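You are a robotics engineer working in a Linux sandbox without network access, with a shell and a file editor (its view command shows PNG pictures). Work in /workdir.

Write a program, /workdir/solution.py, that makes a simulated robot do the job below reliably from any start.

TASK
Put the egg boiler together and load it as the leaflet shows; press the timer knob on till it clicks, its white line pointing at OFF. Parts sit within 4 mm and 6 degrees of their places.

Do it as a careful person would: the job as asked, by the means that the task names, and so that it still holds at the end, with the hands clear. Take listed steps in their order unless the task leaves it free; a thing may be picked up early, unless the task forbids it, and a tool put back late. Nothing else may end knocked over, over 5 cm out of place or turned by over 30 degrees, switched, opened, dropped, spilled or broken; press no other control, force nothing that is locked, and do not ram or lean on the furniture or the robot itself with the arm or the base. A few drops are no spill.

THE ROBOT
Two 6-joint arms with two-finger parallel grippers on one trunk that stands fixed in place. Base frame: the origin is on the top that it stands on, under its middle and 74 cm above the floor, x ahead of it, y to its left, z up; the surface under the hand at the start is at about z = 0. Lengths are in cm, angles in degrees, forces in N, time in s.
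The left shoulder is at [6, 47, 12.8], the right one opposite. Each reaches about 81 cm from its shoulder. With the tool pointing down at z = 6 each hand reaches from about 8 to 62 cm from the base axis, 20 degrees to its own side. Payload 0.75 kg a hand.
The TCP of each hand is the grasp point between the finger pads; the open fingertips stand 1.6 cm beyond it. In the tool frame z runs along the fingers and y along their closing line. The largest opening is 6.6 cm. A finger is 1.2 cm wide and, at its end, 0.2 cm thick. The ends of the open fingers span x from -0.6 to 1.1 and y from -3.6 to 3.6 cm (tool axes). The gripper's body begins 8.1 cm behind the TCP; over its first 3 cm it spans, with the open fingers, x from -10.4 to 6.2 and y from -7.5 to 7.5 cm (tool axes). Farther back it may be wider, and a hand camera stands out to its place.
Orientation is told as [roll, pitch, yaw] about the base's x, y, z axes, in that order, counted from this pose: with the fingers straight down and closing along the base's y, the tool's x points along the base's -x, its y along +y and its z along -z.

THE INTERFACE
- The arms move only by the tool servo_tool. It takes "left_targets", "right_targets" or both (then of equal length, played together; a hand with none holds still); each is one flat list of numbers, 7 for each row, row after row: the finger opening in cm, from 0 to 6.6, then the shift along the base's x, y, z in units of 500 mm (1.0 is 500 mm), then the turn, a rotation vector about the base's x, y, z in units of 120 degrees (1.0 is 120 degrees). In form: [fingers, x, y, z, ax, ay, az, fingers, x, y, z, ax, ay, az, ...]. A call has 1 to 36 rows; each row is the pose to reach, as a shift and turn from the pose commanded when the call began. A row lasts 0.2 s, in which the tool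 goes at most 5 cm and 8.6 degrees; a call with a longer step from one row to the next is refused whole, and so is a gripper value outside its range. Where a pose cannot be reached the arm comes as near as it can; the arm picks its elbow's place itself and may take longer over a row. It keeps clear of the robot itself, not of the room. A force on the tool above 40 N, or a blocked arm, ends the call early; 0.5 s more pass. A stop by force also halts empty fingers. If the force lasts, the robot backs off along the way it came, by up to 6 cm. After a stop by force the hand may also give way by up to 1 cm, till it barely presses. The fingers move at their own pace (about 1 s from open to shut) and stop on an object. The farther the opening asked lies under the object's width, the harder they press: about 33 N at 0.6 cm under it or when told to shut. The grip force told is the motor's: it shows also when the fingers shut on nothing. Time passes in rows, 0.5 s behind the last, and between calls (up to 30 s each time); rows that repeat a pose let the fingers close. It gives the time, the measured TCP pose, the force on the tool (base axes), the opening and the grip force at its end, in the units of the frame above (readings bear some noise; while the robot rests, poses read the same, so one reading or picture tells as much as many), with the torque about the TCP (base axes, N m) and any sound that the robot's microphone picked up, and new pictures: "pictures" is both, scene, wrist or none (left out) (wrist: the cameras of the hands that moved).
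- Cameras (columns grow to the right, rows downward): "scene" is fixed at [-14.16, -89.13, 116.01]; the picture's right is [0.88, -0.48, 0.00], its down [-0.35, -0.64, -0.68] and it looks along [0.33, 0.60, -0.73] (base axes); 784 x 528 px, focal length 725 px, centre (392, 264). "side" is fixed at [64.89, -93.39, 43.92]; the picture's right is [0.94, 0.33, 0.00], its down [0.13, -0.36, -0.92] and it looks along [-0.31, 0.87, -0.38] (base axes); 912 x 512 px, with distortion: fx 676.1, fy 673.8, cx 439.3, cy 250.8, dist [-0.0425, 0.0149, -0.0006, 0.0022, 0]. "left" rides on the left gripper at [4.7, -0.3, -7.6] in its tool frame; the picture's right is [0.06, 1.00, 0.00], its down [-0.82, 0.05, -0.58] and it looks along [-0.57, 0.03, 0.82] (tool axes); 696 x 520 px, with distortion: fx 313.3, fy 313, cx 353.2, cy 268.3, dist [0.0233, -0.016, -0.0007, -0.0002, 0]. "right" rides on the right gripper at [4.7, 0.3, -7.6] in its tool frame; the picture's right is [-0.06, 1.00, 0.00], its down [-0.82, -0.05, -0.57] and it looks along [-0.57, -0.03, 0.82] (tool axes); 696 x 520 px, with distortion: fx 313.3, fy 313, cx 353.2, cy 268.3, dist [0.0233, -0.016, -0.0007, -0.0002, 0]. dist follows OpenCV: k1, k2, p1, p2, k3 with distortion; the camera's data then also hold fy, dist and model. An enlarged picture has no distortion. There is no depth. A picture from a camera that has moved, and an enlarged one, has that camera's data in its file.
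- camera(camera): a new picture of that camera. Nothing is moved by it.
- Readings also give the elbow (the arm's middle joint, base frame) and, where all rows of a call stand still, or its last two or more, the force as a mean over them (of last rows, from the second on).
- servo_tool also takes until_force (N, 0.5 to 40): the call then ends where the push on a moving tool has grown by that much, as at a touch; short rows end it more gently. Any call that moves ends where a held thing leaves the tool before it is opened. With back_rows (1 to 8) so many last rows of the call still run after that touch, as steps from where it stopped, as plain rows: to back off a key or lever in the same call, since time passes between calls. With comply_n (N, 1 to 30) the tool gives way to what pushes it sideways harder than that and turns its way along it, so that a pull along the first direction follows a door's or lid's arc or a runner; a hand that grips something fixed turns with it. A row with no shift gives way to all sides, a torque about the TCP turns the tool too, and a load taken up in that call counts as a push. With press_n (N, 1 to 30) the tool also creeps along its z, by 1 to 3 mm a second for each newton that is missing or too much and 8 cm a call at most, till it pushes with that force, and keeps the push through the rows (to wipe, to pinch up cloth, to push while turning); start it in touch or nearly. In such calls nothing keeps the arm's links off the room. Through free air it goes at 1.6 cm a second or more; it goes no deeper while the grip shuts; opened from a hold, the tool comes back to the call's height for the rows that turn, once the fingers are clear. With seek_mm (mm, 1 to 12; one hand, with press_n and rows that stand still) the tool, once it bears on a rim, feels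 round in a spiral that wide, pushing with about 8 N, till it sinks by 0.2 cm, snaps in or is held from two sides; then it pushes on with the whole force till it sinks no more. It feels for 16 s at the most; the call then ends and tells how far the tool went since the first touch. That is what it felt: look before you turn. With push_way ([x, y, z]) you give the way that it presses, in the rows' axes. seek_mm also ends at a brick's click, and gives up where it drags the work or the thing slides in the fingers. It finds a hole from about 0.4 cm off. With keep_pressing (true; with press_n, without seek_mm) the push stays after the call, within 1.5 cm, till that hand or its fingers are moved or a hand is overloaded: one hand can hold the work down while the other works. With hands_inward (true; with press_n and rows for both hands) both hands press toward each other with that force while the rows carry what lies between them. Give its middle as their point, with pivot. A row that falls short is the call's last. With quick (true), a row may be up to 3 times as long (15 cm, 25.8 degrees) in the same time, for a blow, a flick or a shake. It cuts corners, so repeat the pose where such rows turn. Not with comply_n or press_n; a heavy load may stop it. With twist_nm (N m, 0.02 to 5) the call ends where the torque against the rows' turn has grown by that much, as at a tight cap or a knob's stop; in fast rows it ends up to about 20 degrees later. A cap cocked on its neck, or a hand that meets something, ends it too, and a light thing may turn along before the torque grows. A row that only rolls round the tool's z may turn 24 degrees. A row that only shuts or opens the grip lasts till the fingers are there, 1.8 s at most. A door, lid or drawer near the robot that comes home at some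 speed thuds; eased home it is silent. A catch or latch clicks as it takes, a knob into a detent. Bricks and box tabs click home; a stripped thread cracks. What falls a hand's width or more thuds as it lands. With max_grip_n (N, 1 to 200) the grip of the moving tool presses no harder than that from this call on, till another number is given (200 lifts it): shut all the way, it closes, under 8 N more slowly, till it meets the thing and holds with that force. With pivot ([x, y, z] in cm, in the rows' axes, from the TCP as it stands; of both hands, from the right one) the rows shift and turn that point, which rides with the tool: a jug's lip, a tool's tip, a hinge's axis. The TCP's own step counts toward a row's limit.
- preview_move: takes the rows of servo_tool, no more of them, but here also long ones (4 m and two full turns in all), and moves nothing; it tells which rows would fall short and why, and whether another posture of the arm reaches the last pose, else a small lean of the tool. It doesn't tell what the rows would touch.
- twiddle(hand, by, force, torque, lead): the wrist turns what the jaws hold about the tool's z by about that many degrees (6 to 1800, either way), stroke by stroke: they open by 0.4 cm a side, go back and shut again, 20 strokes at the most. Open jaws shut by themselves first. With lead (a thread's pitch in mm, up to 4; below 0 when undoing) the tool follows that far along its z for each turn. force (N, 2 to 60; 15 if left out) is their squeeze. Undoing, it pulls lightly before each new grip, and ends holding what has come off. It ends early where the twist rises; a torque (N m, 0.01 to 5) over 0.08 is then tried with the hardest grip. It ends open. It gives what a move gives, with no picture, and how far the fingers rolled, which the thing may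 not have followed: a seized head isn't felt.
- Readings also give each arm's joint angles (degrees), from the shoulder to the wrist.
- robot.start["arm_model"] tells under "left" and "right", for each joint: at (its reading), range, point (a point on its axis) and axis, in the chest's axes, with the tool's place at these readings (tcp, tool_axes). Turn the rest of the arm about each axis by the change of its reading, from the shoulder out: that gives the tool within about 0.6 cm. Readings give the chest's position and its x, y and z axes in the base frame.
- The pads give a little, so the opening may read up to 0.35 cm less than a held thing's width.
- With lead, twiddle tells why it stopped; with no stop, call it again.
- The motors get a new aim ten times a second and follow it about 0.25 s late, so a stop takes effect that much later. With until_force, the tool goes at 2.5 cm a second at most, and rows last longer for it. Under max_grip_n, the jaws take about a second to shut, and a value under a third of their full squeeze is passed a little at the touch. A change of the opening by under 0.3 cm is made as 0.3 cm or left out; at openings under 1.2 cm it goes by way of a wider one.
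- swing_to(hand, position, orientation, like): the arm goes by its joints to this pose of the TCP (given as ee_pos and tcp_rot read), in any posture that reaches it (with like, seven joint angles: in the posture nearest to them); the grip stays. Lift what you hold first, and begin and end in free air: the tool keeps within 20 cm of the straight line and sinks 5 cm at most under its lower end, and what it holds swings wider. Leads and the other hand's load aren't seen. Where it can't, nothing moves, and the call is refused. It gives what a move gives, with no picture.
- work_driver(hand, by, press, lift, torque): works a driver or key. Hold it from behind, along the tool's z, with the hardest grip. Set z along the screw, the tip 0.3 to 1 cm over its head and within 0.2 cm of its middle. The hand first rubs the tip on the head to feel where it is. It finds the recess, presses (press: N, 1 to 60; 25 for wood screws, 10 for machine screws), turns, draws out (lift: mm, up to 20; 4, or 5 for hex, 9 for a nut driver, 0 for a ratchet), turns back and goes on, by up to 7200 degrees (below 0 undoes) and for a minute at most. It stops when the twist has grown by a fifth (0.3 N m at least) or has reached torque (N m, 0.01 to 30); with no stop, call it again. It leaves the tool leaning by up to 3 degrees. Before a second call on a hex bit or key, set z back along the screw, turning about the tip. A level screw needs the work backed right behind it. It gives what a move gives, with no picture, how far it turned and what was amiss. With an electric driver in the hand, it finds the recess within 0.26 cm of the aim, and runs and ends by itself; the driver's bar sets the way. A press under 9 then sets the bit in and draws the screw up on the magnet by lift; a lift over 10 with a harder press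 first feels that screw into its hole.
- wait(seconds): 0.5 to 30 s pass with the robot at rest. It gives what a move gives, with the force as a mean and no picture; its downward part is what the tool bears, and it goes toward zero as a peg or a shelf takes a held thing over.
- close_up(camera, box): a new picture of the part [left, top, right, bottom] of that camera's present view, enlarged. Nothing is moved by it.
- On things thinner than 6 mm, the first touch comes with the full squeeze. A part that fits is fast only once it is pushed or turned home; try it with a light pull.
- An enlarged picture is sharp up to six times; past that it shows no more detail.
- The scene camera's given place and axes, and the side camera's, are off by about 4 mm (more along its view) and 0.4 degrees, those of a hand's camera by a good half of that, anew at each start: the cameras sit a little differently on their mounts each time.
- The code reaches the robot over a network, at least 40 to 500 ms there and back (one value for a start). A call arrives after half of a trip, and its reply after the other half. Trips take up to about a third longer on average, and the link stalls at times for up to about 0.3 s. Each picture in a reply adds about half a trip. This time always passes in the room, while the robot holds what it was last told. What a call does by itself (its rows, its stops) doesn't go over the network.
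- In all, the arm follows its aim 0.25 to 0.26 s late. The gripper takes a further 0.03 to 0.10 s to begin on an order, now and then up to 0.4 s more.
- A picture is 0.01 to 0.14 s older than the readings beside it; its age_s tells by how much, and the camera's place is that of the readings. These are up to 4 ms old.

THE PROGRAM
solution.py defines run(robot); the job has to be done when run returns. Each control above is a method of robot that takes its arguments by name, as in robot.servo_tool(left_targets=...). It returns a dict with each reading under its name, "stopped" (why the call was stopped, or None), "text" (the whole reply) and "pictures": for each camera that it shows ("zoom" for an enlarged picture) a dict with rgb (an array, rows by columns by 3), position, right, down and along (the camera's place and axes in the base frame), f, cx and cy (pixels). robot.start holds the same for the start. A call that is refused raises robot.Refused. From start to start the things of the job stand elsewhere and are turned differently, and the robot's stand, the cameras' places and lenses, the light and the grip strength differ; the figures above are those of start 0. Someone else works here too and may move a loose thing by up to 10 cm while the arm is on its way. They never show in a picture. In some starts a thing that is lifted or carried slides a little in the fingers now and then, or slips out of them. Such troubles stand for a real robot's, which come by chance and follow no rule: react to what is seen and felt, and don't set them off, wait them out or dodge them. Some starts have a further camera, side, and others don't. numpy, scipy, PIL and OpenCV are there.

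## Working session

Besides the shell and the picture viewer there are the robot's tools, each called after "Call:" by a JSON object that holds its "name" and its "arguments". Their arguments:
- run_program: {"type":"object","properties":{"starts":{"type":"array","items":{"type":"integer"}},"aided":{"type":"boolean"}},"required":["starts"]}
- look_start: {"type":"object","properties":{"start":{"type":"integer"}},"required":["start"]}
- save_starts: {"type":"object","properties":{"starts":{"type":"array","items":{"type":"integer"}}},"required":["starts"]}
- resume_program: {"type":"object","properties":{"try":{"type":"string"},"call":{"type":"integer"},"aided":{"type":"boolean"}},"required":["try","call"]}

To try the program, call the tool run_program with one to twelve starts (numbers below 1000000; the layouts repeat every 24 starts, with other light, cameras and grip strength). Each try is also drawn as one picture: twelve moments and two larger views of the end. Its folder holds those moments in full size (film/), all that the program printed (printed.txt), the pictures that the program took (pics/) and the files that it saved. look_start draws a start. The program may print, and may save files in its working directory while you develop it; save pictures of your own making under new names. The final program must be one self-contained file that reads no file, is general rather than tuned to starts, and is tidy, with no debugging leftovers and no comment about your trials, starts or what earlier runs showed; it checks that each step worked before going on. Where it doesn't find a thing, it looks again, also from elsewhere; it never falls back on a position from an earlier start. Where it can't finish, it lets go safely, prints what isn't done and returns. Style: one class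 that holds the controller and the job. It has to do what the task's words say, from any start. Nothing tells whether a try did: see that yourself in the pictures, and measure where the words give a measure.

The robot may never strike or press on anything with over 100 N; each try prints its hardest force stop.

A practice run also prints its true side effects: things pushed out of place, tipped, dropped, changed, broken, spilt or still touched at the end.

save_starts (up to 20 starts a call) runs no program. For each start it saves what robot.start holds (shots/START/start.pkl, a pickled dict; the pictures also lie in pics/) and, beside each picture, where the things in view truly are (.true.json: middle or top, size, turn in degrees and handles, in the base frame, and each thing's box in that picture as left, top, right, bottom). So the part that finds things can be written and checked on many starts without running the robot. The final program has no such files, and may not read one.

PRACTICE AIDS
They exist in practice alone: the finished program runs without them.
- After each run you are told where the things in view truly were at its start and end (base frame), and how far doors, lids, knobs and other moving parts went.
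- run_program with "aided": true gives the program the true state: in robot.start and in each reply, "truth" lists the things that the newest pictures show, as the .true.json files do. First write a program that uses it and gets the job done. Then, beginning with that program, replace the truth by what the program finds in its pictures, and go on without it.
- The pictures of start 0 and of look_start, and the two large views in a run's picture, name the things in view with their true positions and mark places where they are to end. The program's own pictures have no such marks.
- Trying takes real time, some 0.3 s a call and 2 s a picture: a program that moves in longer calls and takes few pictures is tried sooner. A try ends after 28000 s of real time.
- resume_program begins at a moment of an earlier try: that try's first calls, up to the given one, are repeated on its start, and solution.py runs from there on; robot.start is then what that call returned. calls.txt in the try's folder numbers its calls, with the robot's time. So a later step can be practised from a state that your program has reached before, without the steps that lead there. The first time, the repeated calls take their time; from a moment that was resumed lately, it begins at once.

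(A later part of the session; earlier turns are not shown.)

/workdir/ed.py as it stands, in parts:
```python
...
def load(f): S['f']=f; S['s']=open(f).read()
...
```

```bash
cd /workdir; sed -n 780,1200p core.py
```

```text
            if name not in ignore and self.parent[name] not in HANDS:
                near = norm(points - self.middle(name)) < model["radius"] + 3
                if near.any():
                    local, own = moved(inv(self.pose(name)), points[near]), 3
                    for body in model["solids"]:
                        if body["kind"] != "mark":
                            own = (np.maximum(own, -distance(body, local)) if body["kind"] == "hole"
                                   else np.minimum(own, distance(body, local)))
                    gap[near] = np.minimum(gap[near], own)
        return gap

    def room(self, poses, opening, ignore=()):
        """The gripper's clearance at these tool poses. Only its fingertips may come near the boards."""
        cloud = gripper_cloud(opening)
        points = moved(poses, cloud)
        floor = np.interp(cloud[:, 2], (-3, 0), (2.4, BOARD - .5))
        return np.minimum(self.clearance(points, ignore), points[..., 2] - floor).min(-1)

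    def held(self, hand):
        return next((name for name in self.known() if self.parent[name] == hand), None)

    def raised(self, hand, poses, lifts):
        """Joint readings for these poses when lifted, drawn in as far as the arm's reach needs."""
        poses = along(2, lifts) @ poses
        wrist = moved(poses, np.array([[0, 0, -self.links[2]]]))[:, 0] - self.shoulder[hand]
        return np.clip(self.solve(hand, rigid(-wrist * np.maximum(1 - 58 / norm(wrist), 0)[:, None]) @ poses),
                       *self.limits.T)

    def travel(self, hand, T, pace=4):
        """Go to a pose by the joints, rising on the way as far as is needed to clear everything, also
        what may have been moved unseen."""
        ends, load, best = np.array([self.pose(hand), T]), self.held(hand), (-np.inf, None)
        other = moved(self.pose(other_of(hand)), np.array([(0, 0, -4), (-2, 0, -11), (0, 0, -20)]))
        for lifts in sorted(((a, b) for a in (0, 3, 7, 12, 20) for b in (0, 3, 7, 12, 20)), key=sum):
            waypoints = np.array([self.joints[hand], *self.raised(hand, ends, lifts)[np.array(lifts) > 0], self.solve(hand, T)])
            line = np.r_[waypoints[:1], self.paced(hand, waypoints, 1.5)]
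            poses = self.chain(hand, line + self.offset[hand])[-1] @ self.local[hand]
            points, gaps = moved(poses, gripper_cloud(self.opening[hand])), self.room(poses, self.opening[hand])
            if load:
                carried = moved(poses @ self.local[load], SHAPES[kind_of(load)]["hull"])
                points, gaps = np.hstack([points, carried]), np.minimum(gaps, self.clearance(carried).min(1))
            gaps = np.minimum(gaps, norm(points[:, ::5, None] - other).min((1, 2)) - 8)
            from_ends, lowest = poses[:, None, :3, 3] - ends[:, :3, 3], points[..., 2].min(1)
            wanted = np.minimum(2, (np.minimum(gaps[[0, -1]], 1) - .2 + .25 * norm(from_ends)).min(1))
            floor = np.minimum(11, (lowest[[0, -1]] - .5 + .5 * norm(from_ends[..., :2])).min(1))
            spare = min((gaps - wanted).min(), (lowest - floor).min() / 4)
            if spare > best[0] + .05:
                best = spare, waypoints
            if spare >= 0:
                break
        self.drive(hand, best[1], pace, 2)

    def drive(self, hand, waypoints, pace, rest=1):
        if not self.follow(hand, self.paced(hand, waypoints, pace), rest):
            raise Setback(f"the {hand} arm was stopped: {self.reading['stopped']}")

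    def glide(self, hand, T, tolerance=.12, tries=5, pace=1.2):
        """Go straight to a pose, and correct what is left until the tool is within the tolerance."""
        for _ in range(tries):
            if self.miss(hand, T) > tolerance:
                self.drive(hand, self.straight(hand, self.pose(hand), T), pace)

    def miss(self, hand, T):
        """How far the fingers, or the middle of what they hold, are from where they would be at T."""
        load = self.held(hand)
        point = self.local[load][:, 3] if load else np.array([0, 0, 1, 1])
        return norm(((self.pose(hand) - T) @ point)[:3] * (1, 1, .5))

    def fingers(self, hand, opening, force=200):
        self.opening[hand] = opening
        self.follow(hand, [self.joints[hand]], rest=2, max_grip_n=force)
        return self.reading[hand + "_gripper_width"]

    def park(self, hand):
        side = np.sign(self.shoulder[hand][1])
        T = rigid(self.shoulder[hand] + (20, -4 * side, 15)) @ about(2, -.2 * side) @ about(1, np.pi)
        if self.miss(hand, T) > 3:
            self.travel(hand, T)

    # ------------------------------------------------------------ planning

    def places(self, name):
        """The free places for the part. The farthest from the arm comes first, as it is filled first."""
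        support, places = SEATS[kind_of(name)]
        alike = [n for n in self.known() if kind_of(n) == kind_of(name)]
        source = np.mean([self.middle(n) for n in alike if n == name or n not in self.done], axis=0)
        shoulder = min(self.shoulder.values(), key=lambda s: norm(s - source))
        return sorted((p for p in moved(self.pose(support), np.array(places, float))
                       if all(norm(p - self.pose(n)[:3, 3]) > 2 for n in alike if n != name)),
                      key=lambda p: -norm(p - shoulder))

    def seats(self, name, place):
        """The poses in which the part may end at that place."""
        turns = SHAPES[kind_of(name)]["turns"] or 36
        poses = self.pose("base") @ about(2, np.arange(turns) * 2 * np.pi / turns)
        poses[:, :3, 3] = place
        return poses

    def stops(self, name):
        """Poses in which the part can be set down to be gripped anew: an egg leaning in a hole of its
        rack, the knob turned round where it stands or on the cup rack."""
        T, turns = self.pose(name), about(2, np.arange(0, 360, 20) * DEG)
        if kind_of(name) == "egg":
            leans = np.arange(25 * DEG, max(lean_of(T) - 15 * DEG, 26 * DEG), 20 * DEG)
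            tilted = along(2, -.65) @ turns[:, None] @ about(1, -leans) @ along(2, .65) @ about(2, -np.arctan2(T[2, 1], T[2, 0]))
            return (rigid(self.places(name))[:, None, None] @ tilted).reshape(-1, 4, 4)
        spots = [T[:3, 3]]
        if name == "knob" and "cup rack" in self.local:
            spots += list(moved(self.pose("cup rack"), np.array([(4.3, 0, .4), (-4.3, 0, .4)])))
        return (rigid(spots)[:, None] @ turns).reshape(-1, 4, 4)

    def grasps(self, name, T):
        """Tool poses in the frame of a part that rests at T, and how much each is disliked."""
        grip = GRIPS[kind_of(name)]
        level = np.arctan2(T[2, 1], T[2, 0]) if kind_of(name) == "egg" else 0
        leans = np.linspace(-1, 1, 25)
        swing, lean, side = (a.ravel() for a in np.meshgrid(
            level + np.arange(0, 360, 10) * DEG, leans * (1 + np.abs(leans)) / 2 * grip.lean * DEG,
            np.unique([grip.r, -grip.r])))
        poses = (about(2, swing) @ along(1, side) @ along(2, grip.z) @ about(1, np.pi - lean)
                 @ rigid((-.35, 0, grip.reach - 1.6)))
        slope = (T @ poses)[:, 2, 1]
        keep = np.abs(slope) < .2
        return poses[keep], (lean ** 2 + 15 * slope ** 2)[keep]

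    def plan(self, name, T, goals, hands=HANDS, grasps=None):
        """The best (cost, hand, grasp, goal) that takes the part from T to one of the goals, or None.
        With `grasps` given, the part is in the hand already."""
        grip, best = GRIPS[kind_of(name)], (20, None)
        grasps, dislike = (grasps, np.zeros(1)) if T is None else self.grasps(name, T)

        def crowding(pose, opening):
            key = opening, (pose * 50).round().astype(int).tobytes()
            if key not in self.gaps:
                gap = self.room(pose, grip.width, [name])
                if gap > .1:
                    gap = min(gap, self.room(pose @ along(2, [0, -2, -5]), opening, [name]).min())
                self.gaps[key] = 4 * max(1 - gap, 0) ** 2 if gap > .1 else np.inf
            return self.gaps[key]

        for hand in hands:
            places = goals[:, None] @ grasps
            cost = dislike + self.strain(hand, places) + .3 * (
                self.strain(hand, along(2, grip.above) @ places) + self.strain(hand, places @ along(2, -4)))
            if T is not None:
                picks = T @ grasps
                cost = cost + self.strain(hand, picks) + .3 * (
                    self.strain(hand, along(2, 3) @ picks) + self.strain(hand, picks @ along(2, -6)))
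            for goal, grasp in zip(*np.unravel_index(np.argsort(cost, axis=None), cost.shape)):
                total = cost[goal, grasp]
                if total >= best[0]:
                    break
                if T is not None:
                    total += crowding(picks[grasp], grip.come)
                if total < best[0]:
                    total += crowding(places[goal, grasp], grip.go)
                if total < best[0]:
                    best = total, hand, grasps[grasp], goals[goal]
        return best if best[1] else None

    def route(self, name):
        """The next move for the part: (hand, grasp, goal), with no goal where it goes straight to its seat."""
        seats, self.gaps = self.seats(name, self.places(name)[0]), {}
        direct = self.plan(name, self.pose(name), seats)
        best = (direct[0], *direct[1:3], None) if direct else (np.inf,)
        stops, weighed = self.stops(name), 0
        while best[0] > 4 and weighed < 5 and len(stops):
            first = self.plan(name, self.pose(name), stops)
            if not first:
                break
            second = self.plan(name, first[3], seats)
            stops = stops[norm((stops - first[3]).reshape(-1, 16)) > 1e-6]
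            weighed += bool(second)
            if second and first[0] + second[0] + 2 < best[0]:
                best = first[0] + second[0] + 2, *first[1:]
        if len(best) == 1:
            raise Setback(f"no grasp brings the {name} to its place")
        return best[1:]

    # ------------------------------------------------------------ the job

    def scan(self, camera):
        """Track the loose parts in a whole picture, and search it for those that are missing."""
        view = self.picture(camera)
        for name in sorted(PARTS, key=lambda n: (n not in self.local, "rack" not in n)):
            if name not in self.local:
                self.discover(view, name)
            elif kind_of(name) != "egg":
                self.track(view, name)
            elif name not in self.done and self.shown(view, name) > .9:
                self.look(camera, name)

    def survey(self):
        """Look the table over with both hands, which also calibrates them."""
        for hand in HANDS:
            self.park(hand)
        for hand in HANDS:
            side = np.sign(self.shoulder[hand][1])
            for x, y, slant, swing in ((37, 0, 25, 15), (27, 22, 5, 0), (23, 38, 0, 45), (46, 36, 15, -45), (44, 16, 25, 0)):
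                self.travel(hand, self.viewpoint(hand, np.array([x, y * side, 0]), 38, slant * DEG, swing * side * DEG))
                if y == 0:
                    self.find_fingers(hand)
                self.scan(hand)
            self.park(hand)

    def locate(self, name, hand):
        """Find a part anew: from where this hand is, from above its last place, then all over the table."""
        near = self.middle(name) * (1, 1, 0) if name in self.local else None
        self.forget(name)
        for slant, swing in ((None, 0), (5, 0), (30, 45), (30, -45)) if near is not None else ():
            if slant:
                self.travel(hand, self.viewpoint(hand, near, 38, slant * DEG, swing * DEG))
            if self.discover(self.picture(hand), name):
                return
        self.survey()
        if name not in self.local:
            raise Setback(f"the {name} is nowhere to be seen")

    def watch(self, name):
        """Track a part and what it is to rest on with both hands' cameras. Tells whether one shows it."""
        names = {"base": 0, SEATS[kind_of(name)][0]: 0, name: 0}
        return any([self.look(hand, *names) for hand in HANDS])

    def approach(self, name):
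        """Bring a hand before the part, planning anew until a close look bears the plan out."""
        for _ in range(5):
            hand, grasp, stop = self.route(name)
            planned, lookout = self.pose(name), self.viewpoint(other_of(hand), self.places(name)[0] + (0, 0, 2), 36, 55 * DEG)
            if self.miss(other_of(hand), lookout) > 5:
                self.travel(other_of(hand), lookout)
            self.travel(hand, planned @ grasp @ along(2, -6))
            self.unsettle(name, .1)
            if not self.look(hand, name):
                self.locate(name, hand)
            elif norm(turn_of(inv(planned) @ self.pose(name))) < 8 * DEG and norm((planned - self.pose(name))[:3, 3]) < 1.5:
                return hand, grasp, stop
        raise Setback(f"the {name} is not seen from close by")

    def pick(self, name, hand, grasp):
        """Take the part up with this grasp and learn how it lies in the fingers."""
        grip = GRIPS[kind_of(name)]
        self.opening[hand] = grip.come
        self.glide(hand, self.pose(name) @ grasp @ along(2, -2.5), .25)
        self.unsettle(name, .05)
        if not self.look(hand, name):
            raise Setback(f"the {name} is not where it was")
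        self.glide(hand, self.pose(name) @ grasp)
        if abs(self.fingers(hand, 0, grip.force) - grip.width) > .5:
            raise Setback(f"the fingers missed the {name}")
        T = self.pose(name)
        T = self.pose(hand) @ along(1, -(inv(self.pose(hand)) @ T @ grasp)[1, 3]) @ inv(self.pose(hand)) @ T
        self.put(name, T, hand, 3 * DEG, .15, grasp[:3, 3])
        self.votes.pop(name, None)
        self.glide(hand, along(2, 3) @ self.pose(hand), 1)
        self.look(hand, name)

    def place(self, name, hand, stop=None):
        """Carry the held part to its seat, or to a stop on the way there, and let go of it."""
        grip, support = GRIPS[kind_of(name)], SEATS[kind_of(name)][0]
        goals, self.gaps = self.seats(name, self.places(name)[0]) if stop is None else stop[None], {}
        plan = self.plan(name, None, goals, [hand], inv(self.local[name])[None])
        if not plan:
            raise Setback(f"the {name} cannot be brought to its place")
        seat = inv(self.pose(support)) @ plan[3]

        def aim(height):
            return along(2, height) @ self.pose(support) @ seat @ inv(self.local[name])

        def check():
            self.unsettle(name, .05)
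            self.watch(name)

        self.travel(hand, aim(grip.above), 3)
        check()
        for _ in range(4):
            self.glide(hand, aim(grip.enters), .2, 2, .6)
            check()
            self.glide(hand, aim(grip.enters), .1, 5, .6)
            if name == "knob" and stop is None:
                self.press(hand)
                break
            self.glide(hand, aim(.1), .1, 1, .6)
            check()
            if (self.pose(hand) - aim(0))[2, 3] < .5:
                self.glide(hand, aim(.05), .08, 5, .6)
                break
        check()
        self.fingers(hand, grip.go)
        self.put(name, self.pose(support) @ seat, support, 2 * DEG, (.2, .2, .1))
        if kind_of(name) == "egg":
            self.votes[name] = 6. * (AXES @ self.pose(name)[:3, 2] < .9)
            self.unsettle(name, .3)
        self.glide(hand, self.pose(hand) @ along(2, -4), 1)
        self.fingers(hand, 6.6)
        self.watch(name)

    def press(self, hand):
        self.follow(hand, [self.joints[hand]] * 15, press_n=25, seek_mm=4, push_way=[0, 0, -1])

    def install(self, name):
        for _ in range(3):
            if name not in self.local:
                self.locate(name, None)
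            hand, grasp, stop = self.approach(name)
            self.pick(name, hand, grasp)
            self.place(name, hand, stop)
            if stop is None:
                break
        self.done.append(name)

    def next_part(self):
        """The leaflet's next part; of the eggs, those that lie come first, while there is room to raise them."""
        left = [name for name in PARTS[1:] if name not in self.done]
        alike = [name for name in left if kind_of(name) == kind_of(left[0]) and name in self.local]
        return max(alike, key=lambda n: 50 * (lean_of(self.pose(n)) > .3) - norm(self.middle(n) - self.middle("base")),
                   default=left[0])

    def assemble(self):
        while len(self.done) < len(PARTS) - 1:
            self.install(self.next_part())
        for hand in HANDS:
            self.park(hand)

    def run(self):
        self.survey()
        self.assemble()


def run(robot):
    EggBoilerJob(robot).run()
```

```bash
cd /workdir; cat dev.py; cat e3.py; cat ed.py; cat summ.py
```

```text
import sys, os, pickle, time, traceback
sys.path.insert(0,'/workdir')
from core import *
import core
np.set_printoptions(suppress=True,precision=2,linewidth=170)
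NAMES={'egg boiler base':'base','water dish':'dish','red egg rack':'egg rack','white cup rack':'cup rack','poaching cup':'cup','timer knob':'knob','steam ring':'ring','boiler lid':'lid','white egg':'egg'}
def truth_mid(t):
    return np.array(t['centre'],float)
class Rec:
    """records replies (pictures by index) so that a run can be replayed offline"""
    def __init__(s,robot): s._r=robot; s.start=robot.start; s.Refused=robot.Refused; s.calls=[]; s.nz=0; s.truth=robot.start.get('truth'); s.t={}; s.alltruth={}
    def __getattr__(s,k):
        f=getattr(s._r,k)
        def g(**kw):
            t=time.time(); r=f(**kw); s.t[k]=s.t.get(k,0)+time.time()-t
            d={a:b for a,b in r.items() if a!='pictures'}; d['pictures']={a:{x:y for x,y in p.items() if x!='rgb'} for a,p in r.get('pictures',{}).items()}
            if 'zoom' in d['pictures']: d['nz']=s.nz; s.nz+=1
            if r.get('truth'): s.truth=r['truth']; s.alltruth.update({(t['name'],tuple(np.round(t['centre']))):t for t in s.truth})
            s.calls.append((k,kw,d)); return r
        return g
class Dev(EggBoilerJob):
    depth=0; fits=None; keep=True
    def __init__(s,robot):
        s.fits=[]; super().__init__(robot)
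    def log(s,*a): print('[%d z%d]'%(len(s.robot.calls)+getattr(s.robot,'base',0),s.robot.nz-1),*a)
    def state(s): return dict(snap=s.snapshot(),joints=dict(s.joints),reading={k:v for k,v in s.reading.items() if k not in('pictures','text','arm_model')})
    def err(s,name):
        if not s.robot.truth or name not in s.local or name in HANDS: return ''
        m=s.middle(name); c=[t for t in s.robot.truth if NAMES.get(t['name'])==kind_of(name)]
        if not c: return 'no truth'
        t=min(c,key=lambda t:norm(truth_mid(t)-m)); T=s.pose(name); tilt=np.degrees(np.arccos(np.clip(T[2,2],-1,1)))
        if name=='cup rack': m=moved(T,np.array([[0,0,2.3]]))[0]
        if name=='knob': m=moved(T,np.array([[0,0,.9]]))[0]
        if name=='base': m=moved(T,np.array([[2.5,0,3.9]]))[0]
        if kind_of(name)=='cup': m=moved(T,np.array([[0,0,1.4]]))[0]
        o='err %s tilt %.1f/%s'%(m-truth_mid(t),tilt,t['tilt']); n=SHAPES[kind_of(name)]['turns']
        if n: p=360/n; o+=' yaw %.1f'%((np.degrees(np.arctan2(T[1,0],T[0,0]))-(t['yaw']-90)+p/2)%p-p/2)
        return o
    def picture(s,*a,**k):
        v=super().picture(*a,**k)
        if v: v['nz']=s.robot.nz-1
        return v
    def fit(s,view,name,edge=None):
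        r=super().fit(view,name,edge); s.sup=r; s.sups=getattr(s,"sups",[])+[None if r is None else round(float(r),2)]
        return r
    def rec(s,op,view,name,pre,res,**k):
        if s.keep:
            pre['snap']=pre['snap'][:3]+({k:v.astype(np.float32) for k,v in pre['snap'][3].items()},pre['snap'][4])
            s.fits.append(dict(op=op,view={a:b for a,b in view.items() if a not in('image',)},name=name,pre=pre,post=s.snapshot()[:3],res=res,sups=s.sups,truth=s.robot.truth,**k))
    def track(s,view,name):
        pre=s.state(); s.sups=[]; r=super().track(view,name)
        if r is not None: s.log('track',view['frame'][:5]+str(view['nz']),name,r,s.sups,s.err(name)); s.rec('track',view,name,pre,r)
        return r
    def find(s,view,name,*a,**k):
        pre=s.state(); s.sups=[]; r=super().find(view,name,*a,**k)
        if r or s.sups and max(x or 0 for x in s.sups)>.3: s.log('find',view['frame'][:5]+str(view['nz']),name,r,s.sups,s.err(name))
        s.rec('find',view,name,pre,r,args=a)
        return r
    def find_fingers(s,hand):
        T=s.local[hand+' camera']; r=super().find_fingers(hand); D=s.local[hand+' camera']
        s.log('fingers',hand,r,round(s.sup,2),D[:3,3]-T[:3,3],np.degrees(turn_of(D@inv(T)))); return r
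    def rel(s,name,ref='base'):
        D=inv(s.pose(ref))@s.pose(name); return '%s in %s %s turn %s'%(name,ref,D[:3,3],np.degrees(turn_of(D)) if SHAPES[kind_of(name)]['turns'] else D[:2,2]*57.3)
    def follow(s,hand,path,*a,**k):
        r=super().follow(hand,path,*a,**k); extra=[l for l in s.reading['text'].split('\n') if l and not l.startswith(('left_','right_','chest','clock','truth','left j','right j'))]
        if not r or extra: s.log('FOLLOW',r,extra)
        return r
    def glide(s,hand,T,*a,**k):
        s.misses=[]; r=super().glide(hand,T,*a,**k); D=T@inv(s.pose(hand))
        s.log('glide',a,np.array([m for m,p in zip(s.misses,[None]+s.misses) if m!=p]),'left',(T-s.pose(hand))[:3,3],np.degrees(turn_of(D)),'F',s.reading[hand+'_force']); return r
    def miss(s,hand,T):
        r=super().miss(hand,T); s.misses=getattr(s,'misses',[])+[r]; return r
    def travel(s,hand,T,*a,**k):
        t=s.reading['clock']; t0=time.process_time(); r=super().travel(hand,T,*a,**k); s.log('travel',hand,T[:3,3],'q',np.degrees(s.joints[hand]).round(),'miss',(T-s.pose(hand))[:3,3],'%.1fs cpu %.1f'%(s.reading['clock']-t,time.process_time()-t0)); return r
    def fingers(s,hand,*a,**k):
        r=super().fingers(hand,*a,**k); s.log('fingers',a,r,s.reading[hand+'_finger_force']); return r
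    def route(s,name):
        r=super().route(name); A=s.pose(name)@r[1]; s.grasp=r[1]; s.log('ROUTE',name,r[0],'z',A[:3,2],'y',A[:3,1],'stop' if r[2] is not None else '',s.middle(name)); return r
    def look(s,camera,*names,**k):
        r=super().look(camera,*names,**k); n=names[-1]
        if n in s.local and s.parent[n] in HANDS:
            D=s.local[n]@s.grasp; s.log('  in hand: shift',D[:3,3],'turn',np.degrees(turn_of(D)),'|',s.rel(n))
        elif n in s.local and s.parent[n]: s.log('  placed:',s.rel(n))
        return r
    def survey(s):
        super().survey()
        for n in PARTS:
            if n not in s.local:
                s.log('MISSING',n)
                for t in s.robot.alltruth.values():
                    if NAMES.get(t['name'])==kind_of(n) and all(norm(s.middle(m)-t['centre'])>2.5 for m in s.known()):
                        s.put_loose(n,rigid(t['centre'])@along(2,-t['size'][2]/2*(kind_of(n)!='egg'))@about(2,(t['yaw']-90)*DEG)); break
    def install(s,name):
        d={k:v for k,v in s.__dict__.items() if k not in('robot','fits')}; d['reading']={k:v for k,v in s.reading.items() if k!='pictures'}
        n=len(s.robot.calls)+s.robot.base
        if CK: pickle.dump(d,open('ck_%d.pkl'%n,'wb'))
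        s.log('INSTALL',name,'call',n,'clock',s.reading['clock']); return super().install(name)
CK=True
def go(robot,cls=Dev,main=None,resume=None):
    rec=Rec(robot); t=time.time(); rec.base=0
    if resume:
        import glob
        d=glob.glob('/workdir/runs/%03d_*'%resume[0])[0]; job=cls.__new__(cls); job.__dict__.update(pickle.load(open(d+'/ck_%d.pkl'%resume[1],'rb'))); job.robot=rec; job.fits=[]; rec.base=resume[1]
        rec.start=pickle.load(open(d+'/rec.pkl','rb'))['start']; job.note(robot.start) if 'left_ee_pos' in robot.start else 0
        main=main or cls.assemble
    else: job=cls(rec)
    try: (main or cls.run)(job)
    except Exception: traceback.print_exc(file=sys.stdout)
    print('offsets',{h:np.degrees(job.offset[h]) for h in HANDS})
    st=rec.start
    pickle.dump(dict(start=st,calls=rec.calls,fits=job.fits,end=job.state()),open('rec.pkl','wb'))
    print('real %.0f s'%(time.time()-t),{k:round(v) for k,v in rec.t.items()})
    print(' '*2000)
from dev import *
def tr(j,lab):
    t=[t for t in j.robot.truth if 'knob' in t['name']]; r=j.reading
    print(lab,t and (t[0]['centre'],t[0]['yaw'],t[0]['tilt'],t[0]['foot_top_z']),'F',r.get('right_mean force') or r['right_force'],'tcp',r['right_ee_pos'],[l for l in r['text'].split('\n') if not l.startswith(('left','right_','right j','chest','clock','truth'))])
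def main(j):
    name='knob'; hand,grasp,stop=j.approach(name); j.pick(name,hand,grasp)
    seat=inv(j.pose('base'))@j.seats(name,j.places(name)[0])[0]
    aim=lambda h:along(2,h)@j.pose('base')@seat@inv(j.local[name])
    def check(): j.unsettle(name,.05); j.watch(name)
    j.travel(hand,aim(2),3); check(); j.glide(hand,aim(1.1),.2,2,.6); check(); j.glide(hand,aim(1.1),.08,6,.6); check(); tr(j,'hover')
    for h in (.7,.5,.3,.1,-.1):
        j.glide(hand,aim(h),.05,1,.3); check(); tr(j,'h%.1f'%h)
    j.fingers(hand,4); tr(j,'open'); j.put(name,j.pose(name),'base',2*DEG,.2)
    j.glide(hand,along(2,3)@j.pose(hand),.5); j.fingers(hand,1.2); j.watch(name); tr(j,'free')
    top=j.pose(name)@along(2,1.8)@inv(along(2,0))
    T=j.pose(hand).copy(); T[:3,3]=top[:3,3]-T[:3,:3]@(.4,0,1.6)
    j.glide(hand,along(2,.4)@T,.1)
    for f in (6,12,18,24,30):
        j.follow(hand,[j.joints[hand]]*12,press_n=f,push_way=[0,0,-1]); j.look('left','base',name); tr(j,'press %d'%f)
    j.glide(hand,along(2,3)@j.pose(hand),.5); j.fingers(hand,6.6); j.watch(name); tr(j,'end')
"""tiny edit helpers: from ed import *; load('core.py'); rep(a,b); swap(start,end,new); store()"""
S={}
def load(f): S['f']=f; S['s']=open(f).read()
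def rep(a,b,n=1):
    assert S['s'].count(a)==n,(a,S['s'].count(a)); S['s']=S['s'].replace(a,b)
def swap(start,end,new):
    s=S['s']; assert s.count(start)==1,(start,s.count(start)); i=s.index(start); k=s.index(end,i); S['s']=s[:i]+new+s[k:]
def store(): open(S['f'],'w').write(S['s'])
# summ.py RUN : per kind supports, last error of each part
import numpy as np,sys,glob,re,collections
for d in sorted(glob.glob('runs/%03d_*'%int(sys.argv[1]))):
    L=open(d+'/printed.txt').read().split('\n'); print('==',d)
    last={}; sup=collections.defaultdict(list)
    for l in L:
        m=re.match(r'\[(\d+) z(\d+)\] (track|find) \w+ ?(\d*) +(.*?) (True|False) (\[.*?\])(.*)',l)
        if m:
            v=[x for x in eval(m[7]) if x is not None]
            sup[m[5]].append(('f' if m[3]=='find' else '')+('' if m[6]=='True' else '!')+'%d'%(100*(v[-1] if m[3]=='track' and m[6]=='True' else max(v)))+('@z'+m[4] if m[6]=='False' else ''))
            if m[6]=='True': last[m[5]]=m[8]
        elif 'MISSING' in l or 'Error' in l: print(l)
    for n in sorted(sup): print(' %-8s'%n,last.get(n,'').replace(' err ',''),'|',' '.join(sup[n]))
```

```bash
cd /workdir; python3 - <<'E'
import pickle
d=pickle.load(open('runs/013_start12/rec.pkl','rb'))
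for k,kw,r in d['calls']:
    if 'snap' in r.get('text',''):
        print(k,{a:b for a,b in kw.items() if 'targets' not in a}); print({a:b for a,b in r.items() if a not in('truth','text')}); print(r['text'][:1500])
E
sed -n 1,30p runs/013_start12/printed.txt | cut -c1-220; tail -20 runs/013_start12/printed.txt | cut -c1-200; cat runs/013_start12/calls.txt | tail -5
```

```text
servo_tool {'press_n': 18, 'push_way': [0, 0, -1]}
{'stopped': None, 'clock': 127.3, 'left_ee_pos': [18.61, 19.15, 22.41], 'left_tcp_rot': [2.7, -39.6, -70.3], 'left_force': [0.7, -0.4, 0.3], 'left_mean force': [1.01, -0.78, 0.05], 'left_moment': [0.02, -0.02, -0.03], 'left_gripper_width': 6.6, 'left_finger_force': 0.0, 'left_joint angles': [65.4, -34.4, 0.0, 130.4, 0.6, 44.4, -4.2], 'left_elbow': [0.99, 57.9, 40.9], 'right_ee_pos': [27.15, -0.99, 6.48], 'right_tcp_rot': [1.8, -1.5, 2.6], 'right_force': [-3.2, -6.9, 20.3], 'right_mean force': [-1.74, -3.47, 19.69], 'right_moment': [-0.4, 0.28, 0.03], 'right_gripper_width': 1.35, 'right_finger_force': 3.8, 'right_joint angles': [65.5, 32.3, 0.0, 74.3, -0.5, 71.1, 63.0], 'right_elbow': [14.7, -27.81, 35.0], "right joints allow a turn about the tool's z of": [110.0, -230.0], 'chest position': [-0.02, -0.0, 12.79], 'chest axes': [[1.0, 0.0, 0.0002], [0.0, 1.0, 0.0], [-0.0002, 0.0, 1.0]], 'heard': 'snap', 'pictures': {}}
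clock: 127.3
left_ee_pos: [18.61, 19.15, 22.41]
left_tcp_rot: [2.7, -39.6, -70.3]
left_force: [0.7, -0.4, 0.3]
left_mean force: [1.01, -0.78, 0.05]
left_moment: [0.02, -0.02, -0.03]
left_gripper_width: 6.6
left_finger_force: 0.0
left_joint angles: [65.4, -34.4, 0.0, 130.4, 0.6, 44.4, -4.2]
left_elbow: [0.99, 57.9, 40.9]
right_ee_pos: [27.15, -0.99, 6.48]
right_tcp_rot: [1.8, -1.5, 2.6]
right_force: [-3.2, -6.9, 20.3]
right_mean force: [-1.74, -3.47, 19.69]
right_moment: [-0.4, 0.28, 0.03]
right_gripper_width: 1.35
right_finger_force: 3.8
right_joint angles: [65.5, 32.3, 0.0, 74.3, -0.5, 71.1, 63.0]
right_elbow: [14.7, -27.81, 35.0]
right joints allow a turn about the tool's z of: [110.0, -230.0]
chest position: [-0.02, -0.0, 12.79]
chest axes: [[1.0, 0.0, 0.0002], [0.0, 1.0, 0.0], [-0.0002, 0.0, 1.0]]
heard: snap
[45 z-1] ROUTE knob right z [ 0.  0. -1.] y [-0.6  0.8  0. ]  [ 51.62 -17.55   1.92]
[46 z-1] travel left [18.93 18.61 22.91] q [-65. -23. 119.  -1.  44.   4.] miss [ 0.06 -0.21  0.03] 3.7s cpu 0.0
[47 z-1] travel right [ 51.89 -17.35   9.14] q [32. 53. 42.  2. 85. -3.] miss [0.09 0.16 0.71] 3.6s cpu 0.0
[48 z0] track right0 knob True [0.89] err [ 0.34 -0.25  0.02] tilt 0.1/0 yaw 0.2
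[49 z0] glide (0.25,) [1.49 0.21] left [-0.07  0.19 -0.02] [0.1  0.39 0.16] F [1.8, 1.0, 3.8]
[50 z1] track right1 knob True [0.92] err [ 0.4  -0.23  0.01] tilt 0.2/0 yaw 0.1
[53 z1] glide () [1.3  0.35 0.34 0.09] left [0.05 0.03 0.13] [ 0.15 -0.39  0.01] F [-14.5, -9.4, -0.2]
[54 z1] fingers (0, 200) 2.7 26.0
[55 z1] glide (1,) [1.5  0.51] left [0.07 0.06 0.99] [ 0.58 -1.06 -0.05] F [-0.2, -1.1, -6.2]
[56 z2] track right2 knob True [0.91] err [ 0.49 -0.22 -0.07] tilt 1.1/1 yaw -0.2
[56 z2]   in hand: shift [-0.01  0.   -0.19] turn [ 0.77 -0.32  0.21] | knob in base [-12.43  18.31   2.84] turn [ 0.26 -1.04 29.  ]
[57 z2] travel right [27.37 -0.69  7.29] q [65. 45. 57. -0. 78. 62.] miss [-0.31 -0.18 -1.18] 4.9s cpu 0.3
[58 z3] track left 3 base True [0.8] err [ 0.33 -0.07 -0.02] tilt 0.0/0 yaw -0.2
[58 z3] track left 3 knob True [0.82] err [ 0.34 -0.18 -0.03] tilt 2.4/2 yaw -0.5
[58 z3]   in hand: shift [ 0.02  0.   -0.21] turn [ 0.8  -0.1   0.21] | knob in base [10.67 -0.1   6.39] turn [1.21 2.03 0.63]
[59 z4] track right4 base True [0.62] err [ 0.38 -0.03 -0.02] tilt 0.0/0 yaw 0.1
[59 z4] track right4 knob True [0.84] err [0.27 0.04 0.01] tilt 0.6/2 yaw -0.1
[59 z4]   in hand: shift [ 0.08  0.01 -0.38] turn [-0.92  1.76 -0.35] | knob in base [10.82 -0.38  6.43] turn [-0.58  0.13  0.88]
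[61 z4] glide (0.2, 2, 0.6) [1.14 0.22] left [-0.01  0.19  0.08] [0.27 0.13 0.11] F [-2.8, -7.6, 1.5]
[62 z5] track left 5 base True [0.73] err [ 0.4  -0.05 -0.02] tilt 0.0/0 yaw 0.1
[62 z5]   in hand: shift [ 0.08  0.01 -0.38] turn [-0.95  1.79 -0.36] | knob in base [10.95  0.2   4.22] turn [ 0.25  0.07 -0.1 ]
[63 z6] track right6 base True [0.58] err [ 0.4  -0.04 -0.02] tilt 0.0/0 yaw 0.1
[63 z6] track right6 knob True [0.84] err [ 0.26  0.05 -0.07] tilt 0.9/3 yaw -0.6
[63 z6]   in hand: shift [ 0.08  0.   -0.36] turn [-0.33  1.78  0.09] | knob in base [10.98  0.22  4.14] turn [ 0.86  0.17 -0.64]
[67 z6] glide (0.08, 6, 0.6) [0.24 0.12 0.25 0.14 0.04] left [ 0.03  0.01 -0.01] [ 0.22 -0.21 -0.21] F [-1.5, -2.7, -4.2]
[68 z7] track left 7 base True [0.71] err [ 0.4  -0.04 -0.02] tilt 0.0/0 yaw 0.1
[68 z7]   in hand: shift [ 0.08  0.   -0.36] turn [-0.34  1.79  0.09] | knob in base [10.99  0.02  4.32] turn [ 0.19 -0.24  0.21]
[69 z8] track right8 base True [0.58] err [ 0.4  -0.04 -0.02] tilt 0.0/0 yaw 0.1
[69 z8] track right8 knob True [0.88] err [ 0.35  0.05 -0.07] tilt 0.7/2 yaw 0.2
[69 z8]   in hand: shift [ 0.06  0.   -0.33] turn [0.11 1.58 0.16] | knob in base [10.97  0.02  4.24] turn [ 0.65 -0.01  0.1 ]
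[98 z24] track left 24 base True [0.67] err [ 0.4  -0.03 -0.01] tilt 0.0/0 yaw 0.1
[98 z24] track left 24 knob True [0.88] err [ 0.45 -0.28 -0.22] tilt 4.4/0 yaw 1.2
[98 z24]   placed: knob in base [10.81  0.19  2.8 ] turn [-4.29 -1.17  1.01]
press 24 ([26.8, -0.7, 3.9], -86.0, 0, [3.0, 4.8]) F [-2.12, -4.53, 26.25] tcp [27.15, -0.97, 6.48] []
[100 z25] track left 25 base True [0.59] err [ 0.4  -0.03 -0.01] tilt 0.0/0 yaw 0.1
[100 z25] track left 25 knob True [0.71] err [ 0.48 -0.32 -0.25] tilt 4.7/0 yaw 1.1
[100 z25]   placed: knob in base [10.79  0.22  2.77] turn [-4.54 -1.27  0.93]
press 30 ([26.8, -0.7, 3.9], -86.0, 0, [3.0, 4.8]) F [-2.87, -5.79, 32.82] tcp [27.15, -0.93, 6.49] []
[103 z25] glide (0.5,) [1.5  1.41 0.65 0.11] left [-0.09 -0.04  0.08] [0.02 0.13 0.24] F [3.7, 7.8, -2.7]
[104 z25] fingers (6.6,) 6.55 0.0
[105 z26] track left 26 base True [0.54] err [ 0.4  -0.03 -0.02] tilt 0.0/0 yaw 0.1
[105 z26] track left 26 knob True [0.78] err [ 0.52 -0.4  -0.29] tilt 3.1/0 yaw 2.1
[105 z26]   placed: knob in base [10.73  0.32  2.72] turn [-3.11 -0.24  1.98]
[106 z27] track right27 base True [0.57] err [ 0.42 -0.03 -0.02] tilt 0.0/0 yaw 0.2
[106 z27] track right27 knob True [0.75] err [0.32 0.03 0.02] tilt 2.8/0 yaw 1.9
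[106 z27]   placed: knob in base [10.91 -0.13  3.04] turn [-2.85 -0.15  1.71]
end ([26.8, -0.7, 3.9], -86.0, 0, [3.0, 4.8]) F [3.02, 6.43, -3.09] tcp [27.22, -0.86, 9.43] []
offsets {'left': array([ 0.13,  0.08, -0.3 , -0.16, -0.27, -2.7 ]), 'right': array([ 0.48,  0.4 , -0.98, -1.84, -0.03, -0.88])}
real 89 s {'servo_tool': 64, 'close_up': 21}
                                                                                                                                                                                                        
102 138.2 s servo_tool
103 139.8 s servo_tool
104 141.6 s servo_tool
105 141.7 s close_up
106 142.0 s close_up
```

```bash
cd /workdir; cat truth.py; cat t2.py; cat ov.py; cat rep.py; python3 -c "
import json;print(json.dumps(json.load(open('shots/0/pics/000_scene.true.json')))[:3500])" 2>/dev/null || ls shots/0 shots/0/pics
```

```text
import glob,json,pickle
from core import *
import dev
def things(s):
    T={}
    for f in glob.glob(f'/workdir/shots/{s}/pics/*.true.json'):
        d=json.load(open(f)); d=d if isinstance(d,list) else d.get('things',d)
        for t in d: T[(t['name'],tuple(t['centre']))]=t
    return list(T.values())
def truejob(s,cls=EggBoilerJob,eggaz=0):
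    class R: start=pickle.load(open(f'/workdir/shots/{s}/start.pkl','rb')); calls=[]; nz=0; truth=None
    j=cls(R); cnt={}
    for t in things(s):
        k=dev.NAMES.get(t['name'])
        if not k: continue
        cnt[k]=cnt.get(k,0)+1; n=k+' %d'%cnt[k] if k in('egg','cup') else k
        T=rigid(t['centre'])@about(2,(t['yaw']-90)*DEG)
        if k=='egg': T=T@about(2,eggaz)@about(1,t['tilt']*DEG)
        else: T=T@along(2,-t['size'][2]/2)
        if k=='base': T=T@along(0,-2.5)
        j.put(n,T,None,.01,.1)
    return j
from truth import *
import time,sys
f=lambda T:round(np.degrees(np.arccos(min(1,-T[2,2]))))
az=float(sys.argv[1])*DEG
for s in map(int,sys.argv[2:]):
    j=truejob(s,eggaz=az); out=[]
    eggs=sorted([n for n in j.known() if kind_of(n)=='egg'],key=lambda n:j.pose(n)[2,2])
    for n in PARTS[1:4]+eggs+PARTS[8:]:
        if n not in j.local:
            out.append(n+' unseen'); j.put(n,rigid((30,20,1)),None,.01,.1); j.put(n,j.seats(n,j.places(n)[0])[0],None,.01,.1); j.done.append(n); continue
        o=n
        for k in range(4):
            t=time.time()
            try: h,G,goal=j.route(n)
            except RuntimeError: o+=' NONE'; break
            p=j.plan(n,j.pose(n),j.seats(n,j.places(n)[0]) if goal is None else goal[None])
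            o+=' %s %.1f %d>%d'%(h[0],p[0],f(j.pose(n)@p[2]),f(p[3]@p[2]))+(' (%.0fs)'%(time.time()-t) if time.time()-t>3 else '')
            if goal is None: break
            j.put(n,goal,None,.01,.1); o+=' STOP'
        out.append(o)
        j.put(n,j.seats(n,j.places(n)[0])[0],None,.01,.1); j.done.append(n)
    print(s,' | '.join(out),flush=True)
# ov.py cols run:start:nz[:name] ... overlays after the (last or named) fit; failed finds are replayed to show their best guess
from rep import *
ims=[];L=[];RS={}
for a in sys.argv[2:]:
    p=a.split(':'); d='runs/%03d_start%s'%(int(p[0]),p[1]); R=RS.setdefault(d,None) or Run(d); RS[d]=R
    raw=p[2].endswith('r'); pre=p[2].endswith('p'); nz=int(p[2].rstrip('pr')); fs=R.sel(nz,p[3] if len(p)>3 else None)
    if raw or not fs: ims.append(cv2.resize(R.rgb(nz),None,fx=2,fy=2,interpolation=cv2.INTER_CUBIC)); L.append(a); continue
    f=fs[0 if pre else -1]; j=R.set(f,post=not pre); v=R.view(f)
    if f['op']=='find' and not f['res'] and not pre:
        j=R.set(f); j.enough=lambda n:-1; j.shown=lambda v,n:1; EggBoilerJob.find(j,v,f['name'],*f['args']); del j.enough,j.shown
    ims.append(draw(j,v,R.rgb(nz),[p[3]] if len(p)>3 else None)); L.append('%s %s %s %s'%(a,f['view']['frame'][:5],f['res'],f['sups'][:4]))
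save(ims,int(sys.argv[1]),labels=L,width=1800)
"""offline replay / overlay helpers"""
import sys, glob, pickle, json, os
sys.path.insert(0,'/workdir')
from core import *
import dev, core
from PIL import Image
from mont import mont
class Fake:
    class Refused(Exception): pass
    def __init__(s,start): s.start=start; s.calls=[]; s.nz=0; s.truth=start.get('truth')
def rundir(r):
    return r if os.path.isdir(str(r)) else glob.glob('/workdir/runs/%03d_*'%int(r))[0]
class Run:
    def __init__(s,r,cls=None):
        s.dir=rundir(r); s.d=pickle.load(open(s.dir+'/rec.pkl','rb')); s.fits=s.d['fits']; s.calls=s.d['calls']
        s.zooms=sorted(glob.glob(s.dir+'/pics/*zoom.png'),key=lambda p:int(os.path.basename(p).split('_')[0]))
        s.job=(cls or dev.Dev)(Fake(s.d['start'])); s.job.keep=False
    def rgb(s,nz): return np.array(Image.open(s.zooms[nz]).convert('RGB'))
    def view(s,f):
        v=dict(f['view']); v['image']=cv2.GaussianBlur(s.rgb(v['nz']).astype(np.float32),(0,0),1); return v
    def set(s,f,post=False,keep=False):
        j=s.job; p=f['pre'] if 'pre' in f else f
        if not keep: j.restore(p['snap'])
        j.joints=dict(p['joints']); j.reading=p['reading']; j.robot.truth=f.get('truth'); j.robot.nz=f['view']['nz']+1 if 'view' in f else 0
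        for k,v in p.get('more',{}).items(): setattr(j,k,v)
        if post: j.parent,j.local,j.offset=(dict(x) for x in f['post'])
        return j
    def sel(s,nz=None,name=None,op=None):
        return [f for f in s.fits if (nz is None or f['view']['nz']==nz) and (name is None or f['name']==name) and (op is None or f['op']==op)]
def draw(job,view,rgb,names=None,k=2,edges=None,grip=False):
    im=cv2.resize(rgb,None,fx=k,fy=k,interpolation=cv2.INTER_CUBIC)
    def dots(px,c):
        for p in px: cv2.circle(im,tuple(((p+.5)*k*16-8).astype(int)),14,c,-1,cv2.LINE_AA,4)
    for n in (job.known() if names is None else names):
        if n not in job.local: continue
        e=job.outline(view,n,job.pose(n))
        if e.shape[1]: dots(job.project(view,moved(job.pose(n),e[0]))[0],(0,255,255) if n!='base' else (255,0,255))
    for pts in edges or []: dots(job.project(view,pts)[0],(255,255,0))
    if grip:
        h=view['frame'].split()[0]
        for b in gripper_blocks(job.reading[h+'_gripper_width'])[:4]:
            px=job.project(view,moved(job.pose(h),b))[0]; H=px[ConvexHull(px).vertices]
            cv2.polylines(im,[((H+.5)*k).astype(np.int32)],True,(255,128,0),1)
    return im
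def save(ims,cols=2,out='/workdir/view/a.png',labels=None,width=1600):
    h=max(i.shape[0] for i in ims); w=max(i.shape[1] for i in ims); rows=-(-len(ims)//cols)
    M=np.zeros((rows*h,cols*w,3),np.uint8)
    for i,im in enumerate(ims):
        M[i//cols*h:i//cols*h+im.shape[0],i%cols*w:i%cols*w+im.shape[1]]=im
    s=min(1,width/M.shape[1]); M=cv2.resize(M,None,fx=s,fy=s,interpolation=cv2.INTER_AREA)
    for i,l in enumerate(labels or []): cv2.putText(M,str(l),(int(i%cols*w*s)+4,int(i//cols*h*s)+16),0,.55,(255,255,0),1,cv2.LINE_AA)
    Image.fromarray(M).save(out)
if __name__=='__main__':
    # rep.py RUN cols nz nz ... : overlays of the state after the last fit on each zoom
    R=Run(sys.argv[1]); ims=[]; L=[]
    for nz in sys.argv[3:]:
        pre=nz.endswith('p'); nz=int(nz.rstrip('p')); fs=R.sel(nz)
        if not fs: ims.append(cv2.resize(R.rgb(nz),None,fx=2,fy=2)); L.append('z%d'%nz); continue
        f=fs[0 if pre else -1]; j=R.set(f,post=not pre); ims.append(draw(j,R.view(f),R.rgb(nz))); L.append('z%d %s %s'%(nz,f['view']['frame'][:5],[(g['name'],g['res']) for g in fs][:4]))
    save(ims,int(sys.argv[2]),labels=L)
{"time_s": 0.0, "things": [{"name": "egg boiler base", "centre": [37.0, 0.0, 3.9], "size": [16.7, 21.7, 7.8], "yaw": -90.0, "tilt": 0, "foot_top_z": [0.0, 7.8], "box": [352, 226, 455, 302]}, {"name": "water dish", "centre": [26.2, -39.7, 1.6], "size": [9.2, 9.2, 1.6], "yaw": 11.0, "tilt": 0, "foot_top_z": [0.8, 2.4], "box": [434, 421, 488, 473]}, {"name": "red egg rack", "centre": [29.3, 19.5, 3.4], "size": [14.4, 14.4, 5.2], "yaw": -90.0, "tilt": 0, "foot_top_z": [0.8, 6.0], "box": [299, 209, 363, 256]}, {"name": "white egg", "centre": [19.3, 47.0, 2.1], "size": [4.3, 4.3, 5.7], "yaw": -174.0, "tilt": 101, "foot_top_z": [-1.1, 5.3], "box": [235, 163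, 254, 182]}, {"name": "white egg", "centre": [31.9, 40.4, 4.3], "size": [4.3, 4.3, 5.7], "yaw": -90.0, "tilt": 0, "foot_top_z": [1.4, 7.1], "box": [294, 154, 312, 175]}, {"name": "white egg", "centre": [17.3, 30.6, 2.2], "size": [4.3, 4.3, 5.7], "yaw": 89.0, "tilt": 90, "foot_top_z": [-0.5, 4.8], "box": [250, 205, 274, 225]}, {"name": "white egg", "centre": [31.9, 33.6, 4.3], "size": [4.3, 4.3, 5.7], "yaw": -90.0, "tilt": 0, "foot_top_z": [1.4, 7.1], "box": [305, 170, 324, 192]}, {"name": "steam ring", "centre": [50.9, 42.9, 4.0], "size": [16.3, 16.3, 6.8], "yaw": -137.0, "tilt": 4, "foot_top_z": [-0.1, 8.0], "box": [336, 109, 398, 167]}, {"name": "white cup rack", "centre": [27.4, -19.5, 3.1], "size": [14.4, 14.4, 4.6], "yaw": -90.0, "tilt": 0, "foot_top_z": [0.8, 5.4], "box": [372, 331, 447, 394]}, {"name": "poaching cup", "centre": [43.5, 21.0, 2.2], "size": [5.6, 5.6, 2.8], "yaw": -90.0, "tilt": 0, "foot_top_z": [0.8, 3.6], "box": [372, 191, 391, 213]}, {"name": "poaching cup", "centre": [45.2, 13.2, 2.2], "size": [5.6, 5.6, 2.8], "yaw": 102.0, "tilt": 0, "foot_top_z": [0.8, 3.6]}, {"name": "boiler lid", "centre": [50.6, -36.0, 5.0], "size": [16.3, 16.3, 8.4], "yaw": 55.0, "tilt": 0, "foot_top_z": [0.8, 9.2], "box": [516, 332, 607, 414]}, {"name": "timer knob", "centre": [40.7, -12.2, 1.7], "size": [2.8, 2.8, 1.8], "yaw": -37.0, "tilt": 0, "foot_top_z": [0.8, 2.6], "box": [442, 299, 456, 315]}, {"name": "green drying board", "centre": [37.5, 28.0, 1.2], "size": [33.0, 33.0, 2.4], "yaw": -90.0, "tilt": 0, "foot_top_z": [0.0, 2.4], "box": [257, 141, 441, 269]}, {"name": "green drying board", "centre": [35.7, -27.7, 0.4], "size": [33.0, 33.0, 0.8], "yaw": -90.0, "tilt": 0, "foot_top_z": [0.0, 0.8], "box": [354, 288, 591, 487]}, {"name": "egg boiler leaflet", "centre":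 [66.6, -1.6, 13.3], "size": [42.0, 19.3, 26.5], "yaw": -90.0, "tilt": 0, "foot_top_z": [0.0, 26.5], "box": [441, 83, 633, 317]}]}
```

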